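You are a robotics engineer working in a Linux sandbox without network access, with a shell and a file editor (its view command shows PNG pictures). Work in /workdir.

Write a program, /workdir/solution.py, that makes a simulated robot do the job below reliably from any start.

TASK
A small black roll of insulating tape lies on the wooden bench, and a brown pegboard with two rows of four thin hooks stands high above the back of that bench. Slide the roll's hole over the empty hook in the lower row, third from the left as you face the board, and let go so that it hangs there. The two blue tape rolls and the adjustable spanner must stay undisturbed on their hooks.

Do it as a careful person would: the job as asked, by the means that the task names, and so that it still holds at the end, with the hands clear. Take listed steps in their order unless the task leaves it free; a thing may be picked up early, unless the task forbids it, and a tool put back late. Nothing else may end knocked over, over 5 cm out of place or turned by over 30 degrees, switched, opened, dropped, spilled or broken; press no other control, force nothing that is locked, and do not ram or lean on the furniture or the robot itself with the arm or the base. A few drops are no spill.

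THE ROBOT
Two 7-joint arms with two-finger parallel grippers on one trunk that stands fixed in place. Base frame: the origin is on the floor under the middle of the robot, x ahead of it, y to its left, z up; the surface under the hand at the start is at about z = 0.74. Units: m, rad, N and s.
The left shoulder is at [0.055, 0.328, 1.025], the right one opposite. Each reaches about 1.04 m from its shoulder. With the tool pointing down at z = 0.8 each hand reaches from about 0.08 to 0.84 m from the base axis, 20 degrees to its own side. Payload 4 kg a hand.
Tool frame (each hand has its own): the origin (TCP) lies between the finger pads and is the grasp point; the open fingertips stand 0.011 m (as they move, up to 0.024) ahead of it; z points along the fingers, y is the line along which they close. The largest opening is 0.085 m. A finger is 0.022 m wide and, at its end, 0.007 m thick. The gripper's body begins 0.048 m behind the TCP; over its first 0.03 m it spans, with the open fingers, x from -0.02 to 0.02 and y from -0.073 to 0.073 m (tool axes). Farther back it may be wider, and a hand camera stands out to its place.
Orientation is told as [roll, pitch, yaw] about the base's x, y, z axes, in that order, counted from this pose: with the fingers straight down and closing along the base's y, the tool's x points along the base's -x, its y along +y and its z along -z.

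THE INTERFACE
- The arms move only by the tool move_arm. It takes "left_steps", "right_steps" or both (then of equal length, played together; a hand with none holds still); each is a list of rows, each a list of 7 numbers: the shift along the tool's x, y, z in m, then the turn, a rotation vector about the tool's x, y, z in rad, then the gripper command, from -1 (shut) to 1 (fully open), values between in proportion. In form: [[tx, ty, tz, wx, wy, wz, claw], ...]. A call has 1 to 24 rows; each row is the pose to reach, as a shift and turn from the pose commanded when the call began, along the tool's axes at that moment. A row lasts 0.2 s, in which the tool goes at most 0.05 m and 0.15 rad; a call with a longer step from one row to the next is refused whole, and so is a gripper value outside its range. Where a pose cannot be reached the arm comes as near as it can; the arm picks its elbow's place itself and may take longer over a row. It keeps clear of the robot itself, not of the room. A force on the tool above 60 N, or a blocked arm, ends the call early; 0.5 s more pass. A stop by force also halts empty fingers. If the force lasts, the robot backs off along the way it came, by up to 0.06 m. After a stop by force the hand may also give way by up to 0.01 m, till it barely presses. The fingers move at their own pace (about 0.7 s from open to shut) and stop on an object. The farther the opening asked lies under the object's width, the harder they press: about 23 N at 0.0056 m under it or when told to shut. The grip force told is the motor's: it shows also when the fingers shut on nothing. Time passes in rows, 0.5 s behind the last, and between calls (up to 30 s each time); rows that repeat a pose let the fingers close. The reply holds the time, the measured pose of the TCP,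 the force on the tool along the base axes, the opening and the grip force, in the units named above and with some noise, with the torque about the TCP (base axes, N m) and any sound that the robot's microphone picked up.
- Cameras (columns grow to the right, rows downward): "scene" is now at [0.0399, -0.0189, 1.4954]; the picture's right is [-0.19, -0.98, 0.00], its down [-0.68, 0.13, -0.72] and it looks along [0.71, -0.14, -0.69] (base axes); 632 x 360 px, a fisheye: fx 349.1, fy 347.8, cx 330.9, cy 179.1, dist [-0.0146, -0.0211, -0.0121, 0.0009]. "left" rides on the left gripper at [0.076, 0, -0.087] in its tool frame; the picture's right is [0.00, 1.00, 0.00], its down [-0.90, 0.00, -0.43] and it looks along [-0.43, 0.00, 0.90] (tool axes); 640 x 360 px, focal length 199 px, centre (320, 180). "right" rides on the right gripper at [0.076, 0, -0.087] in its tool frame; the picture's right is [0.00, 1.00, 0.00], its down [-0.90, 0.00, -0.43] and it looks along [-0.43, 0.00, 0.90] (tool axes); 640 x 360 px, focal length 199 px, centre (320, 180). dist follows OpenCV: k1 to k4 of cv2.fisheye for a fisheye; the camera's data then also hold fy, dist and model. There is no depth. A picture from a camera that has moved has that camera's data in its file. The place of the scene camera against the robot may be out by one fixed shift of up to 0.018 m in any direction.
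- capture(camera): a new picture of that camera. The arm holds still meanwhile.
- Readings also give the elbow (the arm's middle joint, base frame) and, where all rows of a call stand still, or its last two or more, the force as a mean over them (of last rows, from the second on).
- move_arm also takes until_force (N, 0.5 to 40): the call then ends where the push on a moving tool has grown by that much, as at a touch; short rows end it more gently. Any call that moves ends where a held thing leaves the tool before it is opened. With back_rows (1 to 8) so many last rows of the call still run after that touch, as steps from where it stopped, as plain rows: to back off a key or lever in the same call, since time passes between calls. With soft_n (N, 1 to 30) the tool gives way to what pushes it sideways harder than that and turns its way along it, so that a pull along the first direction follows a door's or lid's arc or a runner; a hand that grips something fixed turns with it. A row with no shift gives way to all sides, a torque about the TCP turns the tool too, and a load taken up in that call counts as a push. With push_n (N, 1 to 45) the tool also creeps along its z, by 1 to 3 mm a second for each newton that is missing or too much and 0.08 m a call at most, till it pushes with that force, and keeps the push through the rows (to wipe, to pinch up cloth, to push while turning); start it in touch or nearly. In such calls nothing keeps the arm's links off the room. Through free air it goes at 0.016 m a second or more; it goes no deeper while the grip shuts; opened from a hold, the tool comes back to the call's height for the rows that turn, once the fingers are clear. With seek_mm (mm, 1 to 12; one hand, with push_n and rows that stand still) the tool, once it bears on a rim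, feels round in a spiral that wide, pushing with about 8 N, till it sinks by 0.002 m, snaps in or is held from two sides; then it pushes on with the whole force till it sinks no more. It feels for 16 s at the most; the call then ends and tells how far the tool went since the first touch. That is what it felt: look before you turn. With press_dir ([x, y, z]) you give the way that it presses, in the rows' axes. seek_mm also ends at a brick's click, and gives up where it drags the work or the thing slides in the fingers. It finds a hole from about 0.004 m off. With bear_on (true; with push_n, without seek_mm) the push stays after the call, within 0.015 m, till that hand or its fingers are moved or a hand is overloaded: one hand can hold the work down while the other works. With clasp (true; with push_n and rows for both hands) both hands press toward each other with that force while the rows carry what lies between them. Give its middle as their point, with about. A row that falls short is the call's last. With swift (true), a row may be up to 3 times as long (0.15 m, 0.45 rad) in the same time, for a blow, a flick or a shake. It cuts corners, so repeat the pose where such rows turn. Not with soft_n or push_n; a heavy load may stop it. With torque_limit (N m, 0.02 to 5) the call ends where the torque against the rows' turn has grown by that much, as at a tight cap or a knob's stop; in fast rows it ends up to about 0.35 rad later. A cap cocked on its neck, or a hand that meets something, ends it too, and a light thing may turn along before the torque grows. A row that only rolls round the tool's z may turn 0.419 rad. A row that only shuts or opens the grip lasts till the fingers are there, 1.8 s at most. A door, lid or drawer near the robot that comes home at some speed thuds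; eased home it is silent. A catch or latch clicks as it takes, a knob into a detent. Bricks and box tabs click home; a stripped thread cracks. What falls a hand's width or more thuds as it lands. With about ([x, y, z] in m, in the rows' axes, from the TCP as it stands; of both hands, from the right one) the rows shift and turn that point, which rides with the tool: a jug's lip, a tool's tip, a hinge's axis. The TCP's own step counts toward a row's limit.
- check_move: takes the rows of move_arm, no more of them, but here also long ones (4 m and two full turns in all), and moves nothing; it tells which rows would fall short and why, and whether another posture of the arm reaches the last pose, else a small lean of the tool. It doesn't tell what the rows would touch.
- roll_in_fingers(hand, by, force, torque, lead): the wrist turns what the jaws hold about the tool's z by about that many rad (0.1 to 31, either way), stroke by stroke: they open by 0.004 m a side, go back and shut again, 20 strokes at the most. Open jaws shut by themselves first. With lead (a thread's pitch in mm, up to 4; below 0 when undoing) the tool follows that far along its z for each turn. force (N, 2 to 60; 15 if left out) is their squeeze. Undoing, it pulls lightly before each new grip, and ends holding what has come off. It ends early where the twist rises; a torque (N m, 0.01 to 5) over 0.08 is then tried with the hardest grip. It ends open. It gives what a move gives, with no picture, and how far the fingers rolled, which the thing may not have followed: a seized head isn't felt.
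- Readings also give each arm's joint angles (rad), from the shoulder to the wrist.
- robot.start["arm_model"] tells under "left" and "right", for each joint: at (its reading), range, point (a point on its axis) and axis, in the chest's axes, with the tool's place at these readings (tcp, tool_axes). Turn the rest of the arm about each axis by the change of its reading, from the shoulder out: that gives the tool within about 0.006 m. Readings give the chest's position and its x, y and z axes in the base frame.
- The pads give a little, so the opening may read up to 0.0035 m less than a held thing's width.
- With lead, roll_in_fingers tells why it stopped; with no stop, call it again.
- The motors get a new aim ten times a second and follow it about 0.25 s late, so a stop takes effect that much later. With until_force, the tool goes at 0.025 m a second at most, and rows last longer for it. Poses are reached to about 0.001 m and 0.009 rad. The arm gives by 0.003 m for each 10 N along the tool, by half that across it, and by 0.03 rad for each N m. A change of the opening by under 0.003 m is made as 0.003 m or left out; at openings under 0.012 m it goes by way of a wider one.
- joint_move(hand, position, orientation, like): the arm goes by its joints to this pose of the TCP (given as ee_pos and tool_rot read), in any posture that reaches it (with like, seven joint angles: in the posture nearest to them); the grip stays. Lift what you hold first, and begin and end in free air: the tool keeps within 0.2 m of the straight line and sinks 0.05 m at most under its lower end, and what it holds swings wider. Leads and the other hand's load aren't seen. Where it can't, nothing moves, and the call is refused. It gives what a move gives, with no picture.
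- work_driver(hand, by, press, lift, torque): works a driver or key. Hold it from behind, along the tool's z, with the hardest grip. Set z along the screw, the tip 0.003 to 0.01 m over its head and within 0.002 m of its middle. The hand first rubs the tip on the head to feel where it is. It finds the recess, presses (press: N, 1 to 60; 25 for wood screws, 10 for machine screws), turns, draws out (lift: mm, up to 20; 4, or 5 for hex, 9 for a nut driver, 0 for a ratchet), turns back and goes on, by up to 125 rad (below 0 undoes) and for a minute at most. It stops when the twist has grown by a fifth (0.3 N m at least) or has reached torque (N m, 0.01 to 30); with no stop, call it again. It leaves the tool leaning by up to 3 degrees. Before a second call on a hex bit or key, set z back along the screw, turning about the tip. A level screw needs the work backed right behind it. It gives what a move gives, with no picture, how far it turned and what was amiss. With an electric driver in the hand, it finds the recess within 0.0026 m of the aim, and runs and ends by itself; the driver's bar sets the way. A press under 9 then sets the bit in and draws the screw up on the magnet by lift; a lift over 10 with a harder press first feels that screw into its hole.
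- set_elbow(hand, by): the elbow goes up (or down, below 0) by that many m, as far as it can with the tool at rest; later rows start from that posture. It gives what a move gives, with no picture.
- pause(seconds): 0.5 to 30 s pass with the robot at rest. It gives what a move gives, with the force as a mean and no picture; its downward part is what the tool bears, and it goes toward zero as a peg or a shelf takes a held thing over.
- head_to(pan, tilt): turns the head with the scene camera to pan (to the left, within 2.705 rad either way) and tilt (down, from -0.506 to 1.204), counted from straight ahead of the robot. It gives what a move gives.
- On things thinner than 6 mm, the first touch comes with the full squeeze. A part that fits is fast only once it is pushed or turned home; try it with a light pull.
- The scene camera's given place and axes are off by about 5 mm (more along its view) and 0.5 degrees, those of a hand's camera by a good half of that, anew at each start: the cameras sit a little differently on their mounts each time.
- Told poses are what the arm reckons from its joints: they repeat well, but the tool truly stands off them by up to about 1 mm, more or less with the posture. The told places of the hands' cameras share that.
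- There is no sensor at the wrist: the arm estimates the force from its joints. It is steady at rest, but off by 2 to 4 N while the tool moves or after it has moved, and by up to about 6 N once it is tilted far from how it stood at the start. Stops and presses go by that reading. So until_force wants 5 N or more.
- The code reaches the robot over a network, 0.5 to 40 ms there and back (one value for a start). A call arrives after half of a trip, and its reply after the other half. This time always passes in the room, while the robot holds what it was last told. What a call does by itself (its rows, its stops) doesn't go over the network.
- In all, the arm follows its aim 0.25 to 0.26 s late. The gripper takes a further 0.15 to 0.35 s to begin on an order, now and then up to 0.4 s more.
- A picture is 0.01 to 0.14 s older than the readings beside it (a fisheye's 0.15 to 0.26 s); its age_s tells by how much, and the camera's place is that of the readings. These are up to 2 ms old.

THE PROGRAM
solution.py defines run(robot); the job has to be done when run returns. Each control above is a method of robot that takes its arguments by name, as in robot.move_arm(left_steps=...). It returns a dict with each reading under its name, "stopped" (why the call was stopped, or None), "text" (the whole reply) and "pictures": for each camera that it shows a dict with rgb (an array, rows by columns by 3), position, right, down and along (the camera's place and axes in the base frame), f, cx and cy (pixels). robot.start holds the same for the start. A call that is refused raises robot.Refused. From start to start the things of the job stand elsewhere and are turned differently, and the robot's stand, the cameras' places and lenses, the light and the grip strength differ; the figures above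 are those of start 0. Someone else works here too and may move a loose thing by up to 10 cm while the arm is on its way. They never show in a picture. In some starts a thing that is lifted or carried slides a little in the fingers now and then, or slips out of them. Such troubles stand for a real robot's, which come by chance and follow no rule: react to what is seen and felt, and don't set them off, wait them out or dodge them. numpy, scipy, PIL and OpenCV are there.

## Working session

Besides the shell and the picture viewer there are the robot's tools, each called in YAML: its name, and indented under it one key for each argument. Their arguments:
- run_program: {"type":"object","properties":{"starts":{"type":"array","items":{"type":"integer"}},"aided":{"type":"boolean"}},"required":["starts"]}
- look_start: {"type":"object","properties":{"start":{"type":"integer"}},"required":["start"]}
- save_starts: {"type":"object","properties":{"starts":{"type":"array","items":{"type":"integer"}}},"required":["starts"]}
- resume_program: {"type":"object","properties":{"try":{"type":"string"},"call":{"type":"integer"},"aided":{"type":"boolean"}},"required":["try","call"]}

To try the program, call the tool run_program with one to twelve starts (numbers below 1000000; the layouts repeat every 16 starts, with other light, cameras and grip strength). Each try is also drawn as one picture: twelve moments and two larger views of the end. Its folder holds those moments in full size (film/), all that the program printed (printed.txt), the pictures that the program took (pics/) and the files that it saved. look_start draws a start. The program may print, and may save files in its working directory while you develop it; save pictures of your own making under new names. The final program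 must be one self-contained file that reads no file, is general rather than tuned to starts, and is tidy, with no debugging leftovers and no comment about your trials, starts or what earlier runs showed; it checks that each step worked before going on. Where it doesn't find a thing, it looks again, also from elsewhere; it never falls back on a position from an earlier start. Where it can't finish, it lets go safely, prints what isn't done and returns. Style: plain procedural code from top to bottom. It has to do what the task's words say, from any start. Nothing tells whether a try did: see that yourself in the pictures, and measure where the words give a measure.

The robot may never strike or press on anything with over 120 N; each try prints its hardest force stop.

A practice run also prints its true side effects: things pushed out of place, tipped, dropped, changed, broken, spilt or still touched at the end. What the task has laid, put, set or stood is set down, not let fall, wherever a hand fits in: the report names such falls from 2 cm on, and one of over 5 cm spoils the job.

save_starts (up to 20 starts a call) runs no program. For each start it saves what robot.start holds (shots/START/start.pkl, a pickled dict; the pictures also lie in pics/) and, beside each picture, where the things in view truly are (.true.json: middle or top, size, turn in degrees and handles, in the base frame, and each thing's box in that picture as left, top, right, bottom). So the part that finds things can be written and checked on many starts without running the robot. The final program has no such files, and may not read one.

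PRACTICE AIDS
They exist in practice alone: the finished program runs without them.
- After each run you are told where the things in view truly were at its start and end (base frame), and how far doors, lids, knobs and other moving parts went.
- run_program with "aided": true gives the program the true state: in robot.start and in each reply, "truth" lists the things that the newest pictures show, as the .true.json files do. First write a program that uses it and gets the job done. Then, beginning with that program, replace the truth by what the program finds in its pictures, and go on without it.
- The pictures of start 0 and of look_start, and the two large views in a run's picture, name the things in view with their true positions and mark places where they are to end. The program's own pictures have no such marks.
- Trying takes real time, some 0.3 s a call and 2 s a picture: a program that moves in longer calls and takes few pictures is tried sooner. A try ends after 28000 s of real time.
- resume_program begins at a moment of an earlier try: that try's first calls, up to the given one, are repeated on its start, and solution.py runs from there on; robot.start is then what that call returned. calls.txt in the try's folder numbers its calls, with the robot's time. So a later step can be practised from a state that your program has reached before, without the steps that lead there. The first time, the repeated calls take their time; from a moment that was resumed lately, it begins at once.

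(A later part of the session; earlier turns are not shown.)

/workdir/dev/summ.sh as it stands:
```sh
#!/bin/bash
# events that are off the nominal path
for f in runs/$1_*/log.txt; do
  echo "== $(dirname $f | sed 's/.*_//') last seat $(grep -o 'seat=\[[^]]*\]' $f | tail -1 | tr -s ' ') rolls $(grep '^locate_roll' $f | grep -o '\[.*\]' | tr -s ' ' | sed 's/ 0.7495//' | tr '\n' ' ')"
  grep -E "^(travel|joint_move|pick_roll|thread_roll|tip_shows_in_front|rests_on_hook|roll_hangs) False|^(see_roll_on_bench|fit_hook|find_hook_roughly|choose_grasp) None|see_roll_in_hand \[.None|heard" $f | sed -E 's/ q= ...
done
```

run_program:
  starts: [296,297,298,299,300,301,302,303,304,305,306,307]

```text
start 296: the program ran to its end; ended at 77 s after 56 calls; force stops 0; side effects: none; picture: runs/020_start296/film.png
truly, at the start (base frame, m): insulating tape middle [0.56, -0.095, 0.749], turned -43.0 degrees; bottom third pegboard hook top [0.964, 0.036, 1.426], turned -90.0 degrees; masking tape middle [0.974, 0.036, 1.542], turned 80.0 degrees; masking tape middle [0.974, 0.264, 1.389], turned 79.0 degrees; adjustable spanner middle [0.984, -0.22, 1.328], turned -175.0 degrees; battery pack middle [0.54, 0.38, 0.773], turned -84.0 degrees; battery pack middle [0.55, 0.265, 0.773], turned -97.0 degrees; ground jumper middle [0.57, -0.323, 0.748], turned -92.0 degrees; ground jumper middle [0.57, -0.276, 0.748], turned -89.0 degrees; ground jumper middle [0.57, -0.229, 0.748], turned -88.0 degrees
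truly, at the end (base frame, m): insulating tape middle [0.969, 0.035, 1.409], turned -86.0 degrees; bottom third pegboard hook top [0.964, 0.036, 1.426], turned -90.0 degrees; masking tape middle [0.974, 0.036, 1.542], turned 80.0 degrees; masking tape middle [0.974, 0.264, 1.389], turned 79.0 degrees; adjustable spanner middle [0.984, -0.22, 1.328], turned -175.0 degrees; lug crimper lever middle [0.796, -0.079, 1.076], turned to -0.0 degrees (shut 0.0, open 70.0); lug crimper ram middle [0.8, -0.01, 0.97], slid to -0.0 (shut 0.0, open 0.057); ground jumper middle [0.57, -0.323, 0.748], turned -92.0 degrees; ground jumper middle [0.57, -0.276, 0.748], turned -89.0 degrees; ground jumper middle [0.57, -0.229, 0.748], turned -88.0 degrees
truly, parts that move: cordless screwdriver trigger slides from 0 (shut) to 4 (open) mm: -0 at the start, -0 to -0 on the way, -0 at the end; lug crimper ram slides from 0 (shut) to 57 (open) mm: -0 at the start, -0 to -0 on the way, -0 at the end; lug crimper lever turns from 0 (shut) to 70 (open) degrees: -0 at the start, -0 to -0 on the way, -0 at the end; cordless screwdriver direction switch turns from 0 (shut) to 50 (open) degrees: -0 at the start, -0 to -0 on the way, -0 at the end
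Done: the roll hangs on the third hook of the lower row.

start 297: the program ran to its end; ended at 92 s after 67 calls; force stops 0; side effects: none; picture: runs/020_start297/film.png
truly, at the start (base frame, m): insulating tape middle [0.717, -0.211, 0.749], turned -47.0 degrees; bottom third pegboard hook top [0.964, -0.014, 1.426], turned -90.0 degrees; masking tape middle [0.974, -0.014, 1.542], turned 80.0 degrees; masking tape middle [0.974, 0.214, 1.389], turned 79.0 degrees; adjustable spanner middle [0.984, -0.27, 1.328], turned -175.0 degrees; battery pack middle [0.54, 0.33, 0.773], turned -84.0 degrees; battery pack middle [0.55, 0.215, 0.773], turned -97.0 degrees; ground jumper middle [0.57, -0.305, 0.748], turned -92.0 degrees; ground jumper middle [0.57, -0.258, 0.748], turned -89.0 degrees; ground jumper middle [0.57, -0.211, 0.748], turned -88.0 degrees
truly, at the end (base frame, m): insulating tape middle [0.969, -0.014, 1.409], turned -7.0 degrees; bottom third pegboard hook top [0.964, -0.014, 1.426], turned -90.0 degrees; masking tape middle [0.974, -0.014, 1.542], turned 80.0 degrees; masking tape middle [0.974, 0.214, 1.389], turned 79.0 degrees; adjustable spanner middle [0.984, -0.27, 1.328], turned -175.0 degrees; lug crimper lever middle [0.796, -0.129, 1.076], turned to -0.0 degrees (shut 0.0, open 70.0); lug crimper ram middle [0.8, -0.06, 0.97], slid to -0.0 (shut 0.0, open 0.057); battery pack middle [0.54, 0.33, 0.773], turned -84.0 degrees; battery pack middle [0.55, 0.215, 0.773], turned -97.0 degrees; insulating tape middle [0.979, -0.268, 1.561], turned 80.0 degrees
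truly, parts that move: lug crimper lever turns from 0 (shut) to 70 (open) degrees: -0 at the start, -0 to -0 on the way, -0 at the end; lug crimper ram slides from 0 (shut) to 57 (open) mm: -0 at the start, -0 to -0 on the way, -0 at the end; cordless screwdriver trigger slides from 0 (shut) to 4 (open) mm: -0 at the start, -0 to -0 on the way, -0 at the end; depth test block left screw slides from 0 (shut) to 18 (open) mm: 0 at the start, 0 to 0 on the way, 0 at the end; depth test block middle screw slides from 0 (shut) to 18 (open) mm: 0 at the start, 0 to 0 on the way, 0 at the end; depth test block right screw slides from 0 (shut) to 18 (open) mm: 0 at the start, 0 to 0 on the way, 0 at the end; cordless screwdriver direction switch turns from 0 (shut) to 50 (open) degrees: -0 at the start, -0 to -0 on the way, -0 at the end
Done: the roll hangs on the third hook of the lower row.

start 298: the program ran to its end; ended at 90 s after 67 calls; force stops 0; side effects: none; picture: runs/020_start298/film.png
truly, at the start (base frame, m): insulating tape middle [0.588, -0.069, 0.749], turned -109.0 degrees; bottom third pegboard hook top [0.964, -0.014, 1.426], turned -90.0 degrees; masking tape middle [0.974, -0.014, 1.542], turned 80.0 degrees; masking tape middle [0.974, 0.214, 1.389], turned 79.0 degrees; adjustable spanner middle [0.984, -0.27, 1.328], turned -175.0 degrees; battery pack middle [0.54, 0.33, 0.773], turned -84.0 degrees; ground jumper middle [0.514, -0.341, 0.748], turned -92.0 degrees; ground jumper middle [0.514, -0.294, 0.748], turned -89.0 degrees; ground jumper middle [0.514, -0.247, 0.748], turned -88.0 degrees; battery pack middle [0.55, 0.215, 0.773], turned -97.0 degrees; ground jumper middle [0.514, -0.2, 0.748], turned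 -93.0 degrees
truly, at the end (base frame, m): insulating tape middle [0.968, -0.014, 1.409], turned -92.0 degrees; bottom third pegboard hook top [0.964, -0.014, 1.426], turned -90.0 degrees; masking tape middle [0.974, -0.014, 1.542], turned 80.0 degrees; masking tape middle [0.974, 0.214, 1.389], turned 79.0 degrees; adjustable spanner middle [0.984, -0.27, 1.328], turned -175.0 degrees; lug crimper lever middle [0.796, -0.129, 1.076], turned to -0.0 degrees (shut 0.0, open 70.0); lug crimper ram middle [0.8, -0.06, 0.97], slid to -0.0 (shut 0.0, open 0.057); battery pack middle [0.54, 0.33, 0.773], turned -84.0 degrees; battery pack middle [0.55, 0.215, 0.773], turned -97.0 degrees; insulating tape middle [0.979, -0.268, 1.561], turned 80.0 degrees
truly, parts that move: lug crimper lever turns from 0 (shut) to 70 (open) degrees: -0 at the start, -0 to -0 on the way, -0 at the end; lug crimper ram slides from 0 (shut) to 57 (open) mm: -0 at the start, -0 to -0 on the way, -0 at the end; cordless screwdriver trigger slides from 0 (shut) to 4 (open) mm: -0 at the start, -0 to -0 on the way, -0 at the end; depth test block left screw slides from 0 (shut) to 18 (open) mm: 0 at the start, 0 to 0 on the way, 0 at the end; cordless screwdriver direction switch turns from 0 (shut) to 50 (open) degrees: -0 at the start, -0 to -0 on the way, -0 at the end
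Done: the roll hangs on the third hook of the lower row.

start 299: the program ran to its end; ended at 90 s after 67 calls; force stops 0; side effects: none; picture: runs/020_start299/film.png
truly, at the start (base frame, m): insulating tape middle [0.501, -0.18, 0.749], turned 86.0 degrees; bottom third pegboard hook top [0.964, -0.064, 1.426], turned -90.0 degrees; masking tape middle [0.974, -0.064, 1.542], turned 80.0 degrees; masking tape middle [0.974, 0.164, 1.389], turned 79.0 degrees; adjustable spanner middle [0.984, -0.32, 1.328], turned -175.0 degrees; battery pack middle [0.54, 0.28, 0.773], turned -84.0 degrees; ground jumper middle [0.518, -0.344, 0.748], turned -89.0 degrees; ground jumper middle [0.518, -0.297, 0.748], turned -88.0 degrees; ground jumper middle [0.518, -0.391, 0.748], turned -92.0 degrees; ground jumper middle [0.518, -0.25, 0.748], turned -93.0 degrees; battery pack middle [0.55, 0.165, 0.773], turned -97.0 degrees; tag press lever middle [0.796, 0.451, 1.076], turned to -0.0 degrees (shut 0.0, open 70.0)
truly, at the end (base frame, m): insulating tape middle [0.967, -0.065, 1.409], turned 89.0 degrees; bottom third pegboard hook top [0.964, -0.064, 1.426], turned -90.0 degrees; masking tape middle [0.974, -0.064, 1.542], turned 80.0 degrees; masking tape middle [0.974, 0.164, 1.389], turned 79.0 degrees; adjustable spanner middle [0.984, -0.32, 1.328], turned -175.0 degrees; lug crimper lever middle [0.796, -0.179, 1.076], turned to -0.0 degrees (shut 0.0, open 70.0); lug crimper ram middle [0.8, -0.11, 0.97], slid to -0.0 (shut 0.0, open 0.057); battery pack middle [0.54, 0.28, 0.773], turned -84.0 degrees; insulating tape middle [0.979, -0.318, 1.561], turned 80.0 degrees; battery pack middle [0.55, 0.165, 0.773], turned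 -97.0 degrees; tag press lever middle [0.796, 0.451, 1.076], turned to -0.0 degrees (shut 0.0, open 70.0)
truly, parts that move: tag press lever turns from 0 (shut) to 70 (open) degrees: -0 at the start, -0 to -0 on the way, -0 at the end; lug crimper lever turns from 0 (shut) to 70 (open) degrees: -0 at the start, -0 to -0 on the way, -0 at the end; lug crimper ram slides from 0 (shut) to 57 (open) mm: -0 at the start, -0 to -0 on the way, -0 at the end; cordless screwdriver trigger slides from 0 (shut) to 4 (open) mm: -0 at the start, -0 to -0 on the way, -0 at the end; cordless screwdriver direction switch turns from 0 (shut) to 50 (open) degrees: -0 at the start, -0 to -0 on the way, -0 at the end
Done: the roll hangs on the third hook of the lower row.

start 300: the program ran to its end; ended at 73 s after 56 calls; force stops 0; side effects: none; picture: runs/020_start300/film.png
truly, at the start (base frame, m): insulating tape middle [0.595, -0.185, 0.749], turned 35.0 degrees; bottom third pegboard hook top [0.964, -0.064, 1.426], turned -90.0 degrees; masking tape middle [0.974, -0.064, 1.542], turned 80.0 degrees; masking tape middle [0.974, 0.164, 1.389], turned 79.0 degrees; adjustable spanner middle [0.984, -0.32, 1.328], turned -175.0 degrees; ground jumper middle [0.414, -0.344, 0.748], turned -89.0 degrees; ground jumper middle [0.414, -0.297, 0.748], turned -88.0 degrees; ground jumper middle [0.414, -0.391, 0.748], turned -92.0 degrees; ground jumper middle [0.414, -0.25, 0.748], turned -93.0 degrees; battery pack middle [0.54, 0.28, 0.773], turned -84.0 degrees; spanner middle [0.514, -0.44, 0.744], turned 8.0 degrees; battery pack middle [0.55, 0.165, 0.773], turned -97.0 degrees; tag press lever middle [0.796, 0.451, 1.076], turned to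 -0.0 degrees (shut 0.0, open 70.0)
truly, at the end (base frame, m): insulating tape middle [0.967, -0.064, 1.409], turned 84.0 degrees; bottom third pegboard hook top [0.964, -0.064, 1.426], turned -90.0 degrees; masking tape middle [0.974, -0.064, 1.542], turned 80.0 degrees; masking tape middle [0.974, 0.164, 1.389], turned 79.0 degrees; adjustable spanner middle [0.984, -0.32, 1.328], turned -175.0 degrees; lug crimper lever middle [0.796, -0.179, 1.076], turned to -0.0 degrees (shut 0.0, open 70.0); lug crimper ram middle [0.8, -0.11, 0.97], slid to -0.0 (shut 0.0, open 0.057); battery pack middle [0.54, 0.28, 0.773], turned -84.0 degrees; insulating tape middle [0.979, -0.318, 1.561], turned 80.0 degrees; battery pack middle [0.55, 0.165, 0.773], turned -97.0 degrees; tag press lever middle [0.796, 0.451, 1.076], turned to -0.0 degrees (shut 0.0, open 70.0)
truly, parts that move: tag press lever turns from 0 (shut) to 70 (open) degrees: -0 at the start, -0 to -0 on the way, -0 at the end; lug crimper lever turns from 0 (shut) to 70 (open) degrees: -0 at the start, -0 to -0 on the way, -0 at the end; lug crimper ram slides from 0 (shut) to 57 (open) mm: -0 at the start, -0 to -0 on the way, -0 at the end; cordless screwdriver trigger slides from 0 (shut) to 4 (open) mm: -0 at the start, -0 to -0 on the way, -0 at the end; depth test block left screw slides from 0 (shut) to 18 (open) mm: 0 at the start, 0 to 0 on the way, 0 at the end; depth test block middle screw slides from 0 (shut) to 18 (open) mm: 0 at the start, 0 to 0 on the way, 0 at the end; cordless screwdriver direction switch turns from 0 (shut) to 50 (open) degrees: -0 at the start, -0 to -0 on the way, -0 at the end; depth test block right screw slides from 0 (shut) to 18 (open) mm: 0 at the start, 0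 to 0 on the way, 0 at the end
Done: the roll hangs on the third hook of the lower row.

start 301: the program ran to its end; ended at 110 s after 83 calls; force stops 0; side effects: none; picture: runs/020_start301/film.png
truly, at the start (base frame, m): insulating tape middle [0.554, -0.152, 0.749], turned 171.0 degrees; bottom third pegboard hook top [0.964, -0.064, 1.426], turned -90.0 degrees; masking tape middle [0.974, -0.064, 1.542], turned 80.0 degrees; masking tape middle [0.974, 0.164, 1.389], turned 79.0 degrees; adjustable spanner middle [0.984, -0.32, 1.328], turned -175.0 degrees; battery pack middle [0.54, 0.28, 0.773], turned -84.0 degrees; ground jumper middle [0.528, -0.344, 0.748], turned -89.0 degrees; ground jumper middle [0.528, -0.297, 0.748], turned -88.0 degrees; ground jumper middle [0.528, -0.391, 0.748], turned -92.0 degrees; ground jumper middle [0.528, -0.25, 0.748], turned -93.0 degrees; battery pack middle [0.55, 0.165, 0.773], turned -97.0 degrees; tag press lever middle [0.796, 0.451, 1.076], turned to -0.0 degrees (shut 0.0, open 70.0)
truly, at the end (base frame, m): insulating tape middle [0.968, -0.064, 1.409], turned 94.0 degrees; bottom third pegboard hook top [0.964, -0.064, 1.426], turned -90.0 degrees; masking tape middle [0.974, -0.064, 1.542], turned 80.0 degrees; masking tape middle [0.974, 0.164, 1.389], turned 79.0 degrees; adjustable spanner middle [0.984, -0.32, 1.328], turned -175.0 degrees; lug crimper lever middle [0.796, -0.179, 1.076], turned to -0.0 degrees (shut 0.0, open 70.0); lug crimper ram middle [0.8, -0.11, 0.97], slid to -0.0 (shut 0.0, open 0.057); battery pack middle [0.54, 0.28, 0.773], turned -84.0 degrees; insulating tape middle [0.979, -0.318, 1.561], turned 80.0 degrees; battery pack middle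 [0.55, 0.165, 0.773], turned -97.0 degrees; tag press lever middle [0.796, 0.451, 1.076], turned to -0.0 degrees (shut 0.0, open 70.0)
truly, parts that move: tag press lever turns from 0 (shut) to 70 (open) degrees: -0 at the start, -0 to -0 on the way, -0 at the end; lug crimper lever turns from 0 (shut) to 70 (open) degrees: -0 at the start, -0 to -0 on the way, -0 at the end; lug crimper ram slides from 0 (shut) to 57 (open) mm: -0 at the start, -0 to -0 on the way, -0 at the end; cordless screwdriver trigger slides from 0 (shut) to 4 (open) mm: -0 at the start, -0 to -0 on the way, -0 at the end; cordless screwdriver direction switch turns from 0 (shut) to 50 (open) degrees: -0 at the start, -0 to -0 on the way, -0 at the end; depth test block left screw slides from 0 (shut) to 18 (open) mm: 0 at the start, 0 to 0 on the way, 0 at the end; depth test block middle screw slides from 0 (shut) to 18 (open) mm: 0 at the start, 0 to 0 on the way, 0 at the end
Done: the roll hangs on the third hook of the lower row.

start 302: the program ran to its end; ended at 76 s after 56 calls; force stops 0; side effects: none; picture: runs/020_start302/film.png
truly, at the start (base frame, m): insulating tape middle [0.482, -0.111, 0.749], turned -151.0 degrees; bottom third pegboard hook top [0.964, -0.014, 1.426], turned -90.0 degrees; masking tape middle [0.974, -0.014, 1.542], turned 80.0 degrees; masking tape middle [0.974, 0.214, 1.389], turned 79.0 degrees; adjustable spanner middle [0.984, -0.27, 1.328], turned -175.0 degrees; battery pack middle [0.54, 0.33, 0.773], turned -84.0 degrees; battery pack middle [0.55, 0.215, 0.773], turned -97.0 degrees; ground jumper middle [0.57, -0.327, 0.748], turned -89.0 degrees; ground jumper middle [0.57, -0.374, 0.748], turned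 -92.0 degrees; ground jumper middle [0.57, -0.28, 0.748], turned -88.0 degrees; ground jumper middle [0.57, -0.233, 0.748], turned -93.0 degrees
truly, at the end (base frame, m): insulating tape middle [0.967, -0.014, 1.409], turned -91.0 degrees; bottom third pegboard hook top [0.964, -0.014, 1.426], turned -90.0 degrees; masking tape middle [0.974, -0.014, 1.542], turned 80.0 degrees; masking tape middle [0.974, 0.214, 1.389], turned 79.0 degrees; adjustable spanner middle [0.984, -0.27, 1.328], turned -175.0 degrees; lug crimper lever middle [0.796, -0.129, 1.076], turned to -0.0 degrees (shut 0.0, open 70.0); lug crimper ram middle [0.8, -0.06, 0.97], slid to -0.0 (shut 0.0, open 0.057); battery pack middle [0.54, 0.33, 0.773], turned -84.0 degrees; insulating tape middle [0.979, -0.268, 1.561], turned 80.0 degrees; battery pack middle [0.55, 0.215, 0.773], turned -97.0 degrees
truly, parts that move: lug crimper lever turns from 0 (shut) to 70 (open) degrees: -0 at the start, -0 to -0 on the way, -0 at the end; lug crimper ram slides from 0 (shut) to 57 (open) mm: -0 at the start, -0 to -0 on the way, -0 at the end; cordless screwdriver trigger slides from 0 (shut) to 4 (open) mm: -0 at the start, -0 to -0 on the way, -0 at the end; cordless screwdriver direction switch turns from 0 (shut) to 50 (open) degrees: -0 at the start, -0 to -0 on the way, -0 at the end
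Done: the roll hangs on the third hook of the lower row.

start 303: the program ran to its end; ended at 92 s after 67 calls; force stops 0; side effects: none; picture: runs/020_start303/film.png
truly, at the start (base frame, m): insulating tape middle [0.481, -0.1, 0.749], turned -84.0 degrees; bottom third pegboard hook top [0.964, -0.014, 1.426], turned -90.0 degrees; masking tape middle [0.974, -0.014, 1.542], turned 80.0 degrees; masking tape middle [0.974, 0.214, 1.389], turned 79.0 degrees; adjustable spanner middle [0.984, -0.27, 1.328], turned -175.0 degrees; battery pack middle [0.54, 0.33, 0.773], turned -84.0 degrees; ground jumper middle [0.532, -0.341, 0.748], turned -92.0 degrees; ground jumper middle [0.532, -0.294, 0.748], turned -89.0 degrees; battery pack middle [0.55, 0.215, 0.773], turned -97.0 degrees; ground jumper middle [0.532, -0.247, 0.748], turned -88.0 degrees; ground jumper middle [0.532, -0.2, 0.748], turned -93.0 degrees
truly, at the end (base frame, m): insulating tape middle [0.968, -0.014, 1.409], turned -90.0 degrees; bottom third pegboard hook top [0.964, -0.014, 1.426], turned -90.0 degrees; masking tape middle [0.974, -0.014, 1.542], turned 80.0 degrees; masking tape middle [0.974, 0.214, 1.389], turned 79.0 degrees; adjustable spanner middle [0.984, -0.27, 1.328], turned -175.0 degrees; lug crimper lever middle [0.796, -0.129, 1.076], turned to -0.0 degrees (shut 0.0, open 70.0); lug crimper ram middle [0.8, -0.06, 0.97], slid to -0.0 (shut 0.0, open 0.057); battery pack middle [0.54, 0.33, 0.773], turned -84.0 degrees; insulating tape middle [0.979, -0.268, 1.561], turned 80.0 degrees; battery pack middle [0.55, 0.215, 0.773], turned -97.0 degrees
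truly, parts that move: lug crimper lever turns from 0 (shut) to 70 (open) degrees: -0 at the start, -0 to -0 on the way, -0 at the end; lug crimper ram slides from 0 (shut) to 57 (open) mm: -0 at the start, -0 to -0 on the way, -0 at the end; cordless screwdriver trigger slides from 0 (shut) to 4 (open) mm: -0 at the start, -0 to -0 on the way, -0 at the end; cordless screwdriver direction switch turns from 0 (shut) to 50 (open) degrees: -0 at the start, -0 to -0 on the way, -0 at the end
Done: the roll hangs on the third hook of the lower row.

start 304: the program ran to its end; ended at 73 s after 56 calls; force stops 0; side effects: none; picture: runs/020_start304/film.png
truly, at the start (base frame, m): insulating tape middle [0.468, -0.071, 0.749], turned 165.0 degrees; bottom third pegboard hook top [0.964, -0.014, 1.426], turned -90.0 degrees; masking tape middle [0.974, -0.014, 1.542], turned 80.0 degrees; masking tape middle [0.974, 0.214, 1.389], turned 79.0 degrees; adjustable spanner middle [0.984, -0.27, 1.328], turned -175.0 degrees; ground jumper middle [0.434, -0.341, 0.748], turned -92.0 degrees; ground jumper middle [0.434, -0.294, 0.748], turned -89.0 degrees; battery pack middle [0.54, 0.33, 0.773], turned -84.0 degrees; ground jumper middle [0.434, -0.247, 0.748], turned -88.0 degrees; ground jumper middle [0.434, -0.2, 0.748], turned -93.0 degrees; battery pack middle [0.55, 0.215, 0.773], turned -97.0 degrees; spanner middle [0.534, -0.39, 0.744], turned 8.0 degrees
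truly, at the end (base frame, m): insulating tape middle [0.969, -0.014, 1.409], turned 93.0 degrees; bottom third pegboard hook top [0.964, -0.014, 1.426], turned -90.0 degrees; masking tape middle [0.974, -0.014, 1.542], turned 80.0 degrees; masking tape middle [0.974, 0.214, 1.389], turned 79.0 degrees; adjustable spanner middle [0.984, -0.27, 1.328], turned -175.0 degrees; lug crimper lever middle [0.796, -0.129, 1.076], turned to -0.0 degrees (shut 0.0, open 70.0); lug crimper ram middle [0.8, -0.06, 0.97], slid to -0.0 (shut 0.0, open 0.057); battery pack middle [0.54, 0.33, 0.773], turned -84.0 degrees; insulating tape middle [0.979, -0.268, 1.561], turned 80.0 degrees; battery pack middle [0.55, 0.215, 0.773], turned -97.0 degrees
truly, parts that move: lug crimper lever turns from 0 (shut) to 70 (open) degrees: -0 at the start, -0 to -0 on the way, -0 at the end; lug crimper ram slides from 0 (shut) to 57 (open) mm: -0 at the start, -0 to -0 on the way, -0 at the end; cordless screwdriver trigger slides from 0 (shut) to 4 (open) mm: -0 at the start, -0 to -0 on the way, -0 at the end; cordless screwdriver direction switch turns from 0 (shut) to 50 (open) degrees: -0 at the start, -0 to -0 on the way, -0 at the end
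Done: the roll hangs on the third hook of the lower row.

start 305: the program ran to its end; ended at 74 s after 56 calls; force stops 0; side effects: none; picture: runs/020_start305/film.png
truly, at the start (base frame, m): insulating tape middle [0.461, -0.09, 0.749], turned -142.0 degrees; bottom third pegboard hook top [0.964, -0.014, 1.426], turned -90.0 degrees; masking tape middle [0.974, -0.014, 1.542], turned 80.0 degrees; masking tape middle [0.974, 0.214, 1.389], turned 79.0 degrees; adjustable spanner middle [0.984, -0.27, 1.328], turned -175.0 degrees; ground jumper middle [0.384, -0.341, 0.748], turned -92.0 degrees; ground jumper middle [0.384, -0.294, 0.748], turned -89.0 degrees; ground jumper middle [0.384, -0.247, 0.748], turned -88.0 degrees; battery pack middle [0.54, 0.33, 0.773], turned -84.0 degrees; ground jumper middle [0.384, -0.2, 0.748], turned -93.0 degrees; spanner middle [0.484, -0.39, 0.744], turned 8.0 degrees; battery pack middle [0.55, 0.215, 0.773], turned -97.0 degrees
truly, at the end (base frame, m): insulating tape middle [0.968, -0.014, 1.409], turned -93.0 degrees; bottom third pegboard hook top [0.964, -0.014, 1.426], turned -90.0 degrees; masking tape middle [0.974, -0.014, 1.542], turned 80.0 degrees; masking tape middle [0.974, 0.214, 1.389], turned 79.0 degrees; adjustable spanner middle [0.984, -0.27, 1.328], turned -175.0 degrees; lug crimper lever middle [0.796, -0.129, 1.076], turned to -0.0 degrees (shut 0.0, open 70.0); lug crimper ram middle [0.8, -0.06, 0.97], slid to -0.0 (shut 0.0, open 0.057); battery pack middle [0.54, 0.33, 0.773], turned -84.0 degrees; battery pack middle [0.55, 0.215, 0.773], turned -97.0 degrees; insulating tape middle [0.979, -0.268, 1.561], turned 80.0 degrees
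truly, parts that move: lug crimper lever turns from 0 (shut) to 70 (open) degrees: -0 at the start, -0 to -0 on the way, -0 at the end; lug crimper ram slides from 0 (shut) to 57 (open) mm: -0 at the start, -0 to -0 on the way, -0 at the end; cordless screwdriver trigger slides from 0 (shut) to 4 (open) mm: -0 at the start, -0 to -0 on the way, -0 at the end; cordless screwdriver direction switch turns from 0 (shut) to 50 (open) degrees: -0 at the start, -0 to -0 on the way, -0 at the end
Done: the roll hangs on the third hook of the lower row.

start 306: the program ran to its end; ended at 77 s after 56 calls; force stops 0; side effects: none; picture: runs/020_start306/film.png
truly, at the start (base frame, m): insulating tape middle [0.501, 0.011, 0.749], turned 25.0 degrees; bottom third pegboard hook top [0.964, 0.036, 1.426], turned -90.0 degrees; masking tape middle [0.974, 0.036, 1.542], turned 80.0 degrees; masking tape middle [0.974, 0.264, 1.389], turned 79.0 degrees; adjustable spanner middle [0.984, -0.22, 1.328], turned -175.0 degrees; battery pack middle [0.54, 0.38, 0.773], turned -84.0 degrees; battery pack middle [0.55, 0.265, 0.773], turned -97.0 degrees; ground jumper middle [0.504, -0.291, 0.748], turned -92.0 degrees; ground jumper middle [0.504, -0.244, 0.748], turned -89.0 degrees; ground jumper middle [0.504, -0.197, 0.748], turned -88.0 degrees; ground jumper middle [0.504, -0.15, 0.748], turned -93.0 degrees
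truly, at the end (base frame, m): insulating tape middle [0.967, 0.035, 1.409], turned 89.0 degrees; bottom third pegboard hook top [0.964, 0.036, 1.426], turned -90.0 degrees; masking tape middle [0.974, 0.036, 1.542], turned 80.0 degrees; masking tape middle [0.974, 0.264, 1.389], turned 79.0 degrees; adjustable spanner middle [0.984, -0.22, 1.328], turned -175.0 degrees; lug crimper lever middle [0.796, -0.079, 1.076], turned to -0.0 degrees (shut 0.0, open 70.0); lug crimper ram middle [0.8, -0.01, 0.97], slid to -0.0 (shut 0.0, open 0.057); ground jumper middle [0.504, -0.291, 0.748], turned -92.0 degrees; ground jumper middle [0.504, -0.244, 0.748], turned -89.0 degrees; ground jumper middle [0.504, -0.197, 0.748], turned -88.0 degrees; ground jumper middle [0.504, -0.15, 0.748], turned -93.0 degrees
truly, parts that move: cordless screwdriver trigger slides from 0 (shut) to 4 (open) mm: -0 at the start, -0 to -0 on the way, -0 at the end; lug crimper ram slides from 0 (shut) to 57 (open) mm: -0 at the start, -0 to -0 on the way, -0 at the end; lug crimper lever turns from 0 (shut) to 70 (open) degrees: -0 at the start, -0 to -0 on the way, -0 at the end; cordless screwdriver direction switch turns from 0 (shut) to 50 (open) degrees: -0 at the start, -0 to -0 on the way, -0 at the end
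Done: the roll hangs on the third hook of the lower row.

start 307: the program ran to its end; ended at 94 s after 67 calls; force stops 0; side effects: none; picture: runs/020_start307/film.png
truly, at the start (base frame, m): insulating tape middle [0.471, -0.119, 0.749], turned -27.0 degrees; bottom third pegboard hook top [0.964, -0.064, 1.426], turned -90.0 degrees; masking tape middle [0.974, -0.064, 1.542], turned 80.0 degrees; masking tape middle [0.974, 0.164, 1.389], turned 79.0 degrees; adjustable spanner middle [0.984, -0.32, 1.328], turned -175.0 degrees; battery pack middle [0.54, 0.28, 0.773], turned -84.0 degrees; ground jumper middle [0.526, -0.344, 0.748], turned -89.0 degrees; ground jumper middle [0.526, -0.297, 0.748], turned -88.0 degrees; ground jumper middle [0.526, -0.391, 0.748], turned -92.0 degrees; ground jumper middle [0.526, -0.25, 0.748], turned -93.0 degrees; battery pack middle [0.55, 0.165, 0.773], turned -97.0 degrees; tag press lever middle [0.796, 0.451, 1.076], turned to -0.0 degrees (shut 0.0, open 70.0)
truly, at the end (base frame, m): insulating tape middle [0.967, -0.065, 1.409], turned -89.0 degrees; bottom third pegboard hook top [0.964, -0.064, 1.426], turned -90.0 degrees; masking tape middle [0.974, -0.064, 1.542], turned 80.0 degrees; masking tape middle [0.974, 0.164, 1.389], turned 79.0 degrees; adjustable spanner middle [0.984, -0.32, 1.328], turned -175.0 degrees; lug crimper lever middle [0.796, -0.179, 1.076], turned to -0.0 degrees (shut 0.0, open 70.0); lug crimper ram middle [0.8, -0.11, 0.97], slid to -0.0 (shut 0.0, open 0.057); battery pack middle [0.54, 0.28, 0.773], turned -84.0 degrees; insulating tape middle [0.979, -0.318, 1.561], turned 80.0 degrees; battery pack middle [0.55, 0.165, 0.773], turned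 -97.0 degrees; tag press lever middle [0.796, 0.451, 1.076], turned to -0.0 degrees (shut 0.0, open 70.0)
truly, parts that move: tag press lever turns from 0 (shut) to 70 (open) degrees: -0 at the start, -0 to -0 on the way, -0 at the end; lug crimper lever turns from 0 (shut) to 70 (open) degrees: -0 at the start, -0 to -0 on the way, -0 at the end; lug crimper ram slides from 0 (shut) to 57 (open) mm: -0 at the start, -0 to -0 on the way, -0 at the end; cordless screwdriver trigger slides from 0 (shut) to 4 (open) mm: -0 at the start, -0 to -0 on the way, -0 at the end; cordless screwdriver direction switch turns from 0 (shut) to 50 (open) degrees: -0 at the start, -0 to -0 on the way, -0 at the end
Done: the roll hangs on the third hook of the lower row.
```

```bash
cd /workdir && dev/summ.sh 020
```

```text
== start296 last seat seat=[-5.4 -0.2 21.9] rolls [ 0.562 -0.096] [ 0.562 -0.094] 
== start297 last seat seat=[-1.7 -0. 17.7] rolls [ 0.716 -0.214] [ 0.718 -0.21] [ 0.698 -0.282] 
see_roll_on_bench None 
pick_roll False 
== start298 last seat seat=[-2.3 -0.5 17.6] rolls [ 0.586 -0.07] [ 0.59 -0.074] [ 0.528 -0.064] 
see_roll_on_bench None 
pick_roll False 
== start299 last seat seat=[-0.7 0.3 18.5] rolls [ 0.502 -0.18] [ 0.5 -0.182] [ 0.558 -0.142] 
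see_roll_on_bench None 
pick_roll False 
== start300 last seat seat=[-0.4 -0. 16. ] rolls [ 0.594 -0.188] [ 0.6 -0.184] 
== start301 last seat seat=[-0.1 0.1 19.1] rolls [ 0.554 -0.158] [ 0.552 -0.152] [ 0.544 -0.158] [ 0.584 -0.194] 
travel False t=46.6 p=[ 0.5471 -0.1518 0.8599] err=[ 0.2 0.3 -5.3] F=[0.3, -0.2, 0.3] o=0.0392 stopped in row 4 (right hand): the held thing left the tool; the commanded pose is now the 
see_roll_in_hand ['None'] 
pick_roll False cpu=0.42
see_roll_on_bench None 
pick_roll False 
== start302 last seat seat=[ 1.4 -0.3 18. ] rolls [ 0.484 -0.11] [ 0.48 -0.108] 
== start303 last seat seat=[ 0.5 -0.2 17.2] rolls [ 0.48 -0.1] [ 0.48 -0.102] [ 0.548 -0.064] 
see_roll_on_bench None 
pick_roll False 
== start304 last seat seat=[ 1. 0.4 17.1] rolls [ 0.468 -0.072] [ 0.466 -0.072] 
== start305 last seat seat=[ 0. -0.2 16.6] rolls [ 0.462 -0.092] [ 0.464 -0.088] 
== start306 last seat seat=[-1. 0.3 16.7] rolls [0.506 0.012] [0.5 0.01] 
== start307 last seat seat=[ 0.2 0.1 17.4] rolls [ 0.472 -0.116] [ 0.47 -0.118] [ 0.502 -0.162] 
see_roll_on_bench None 
pick_roll False 
```

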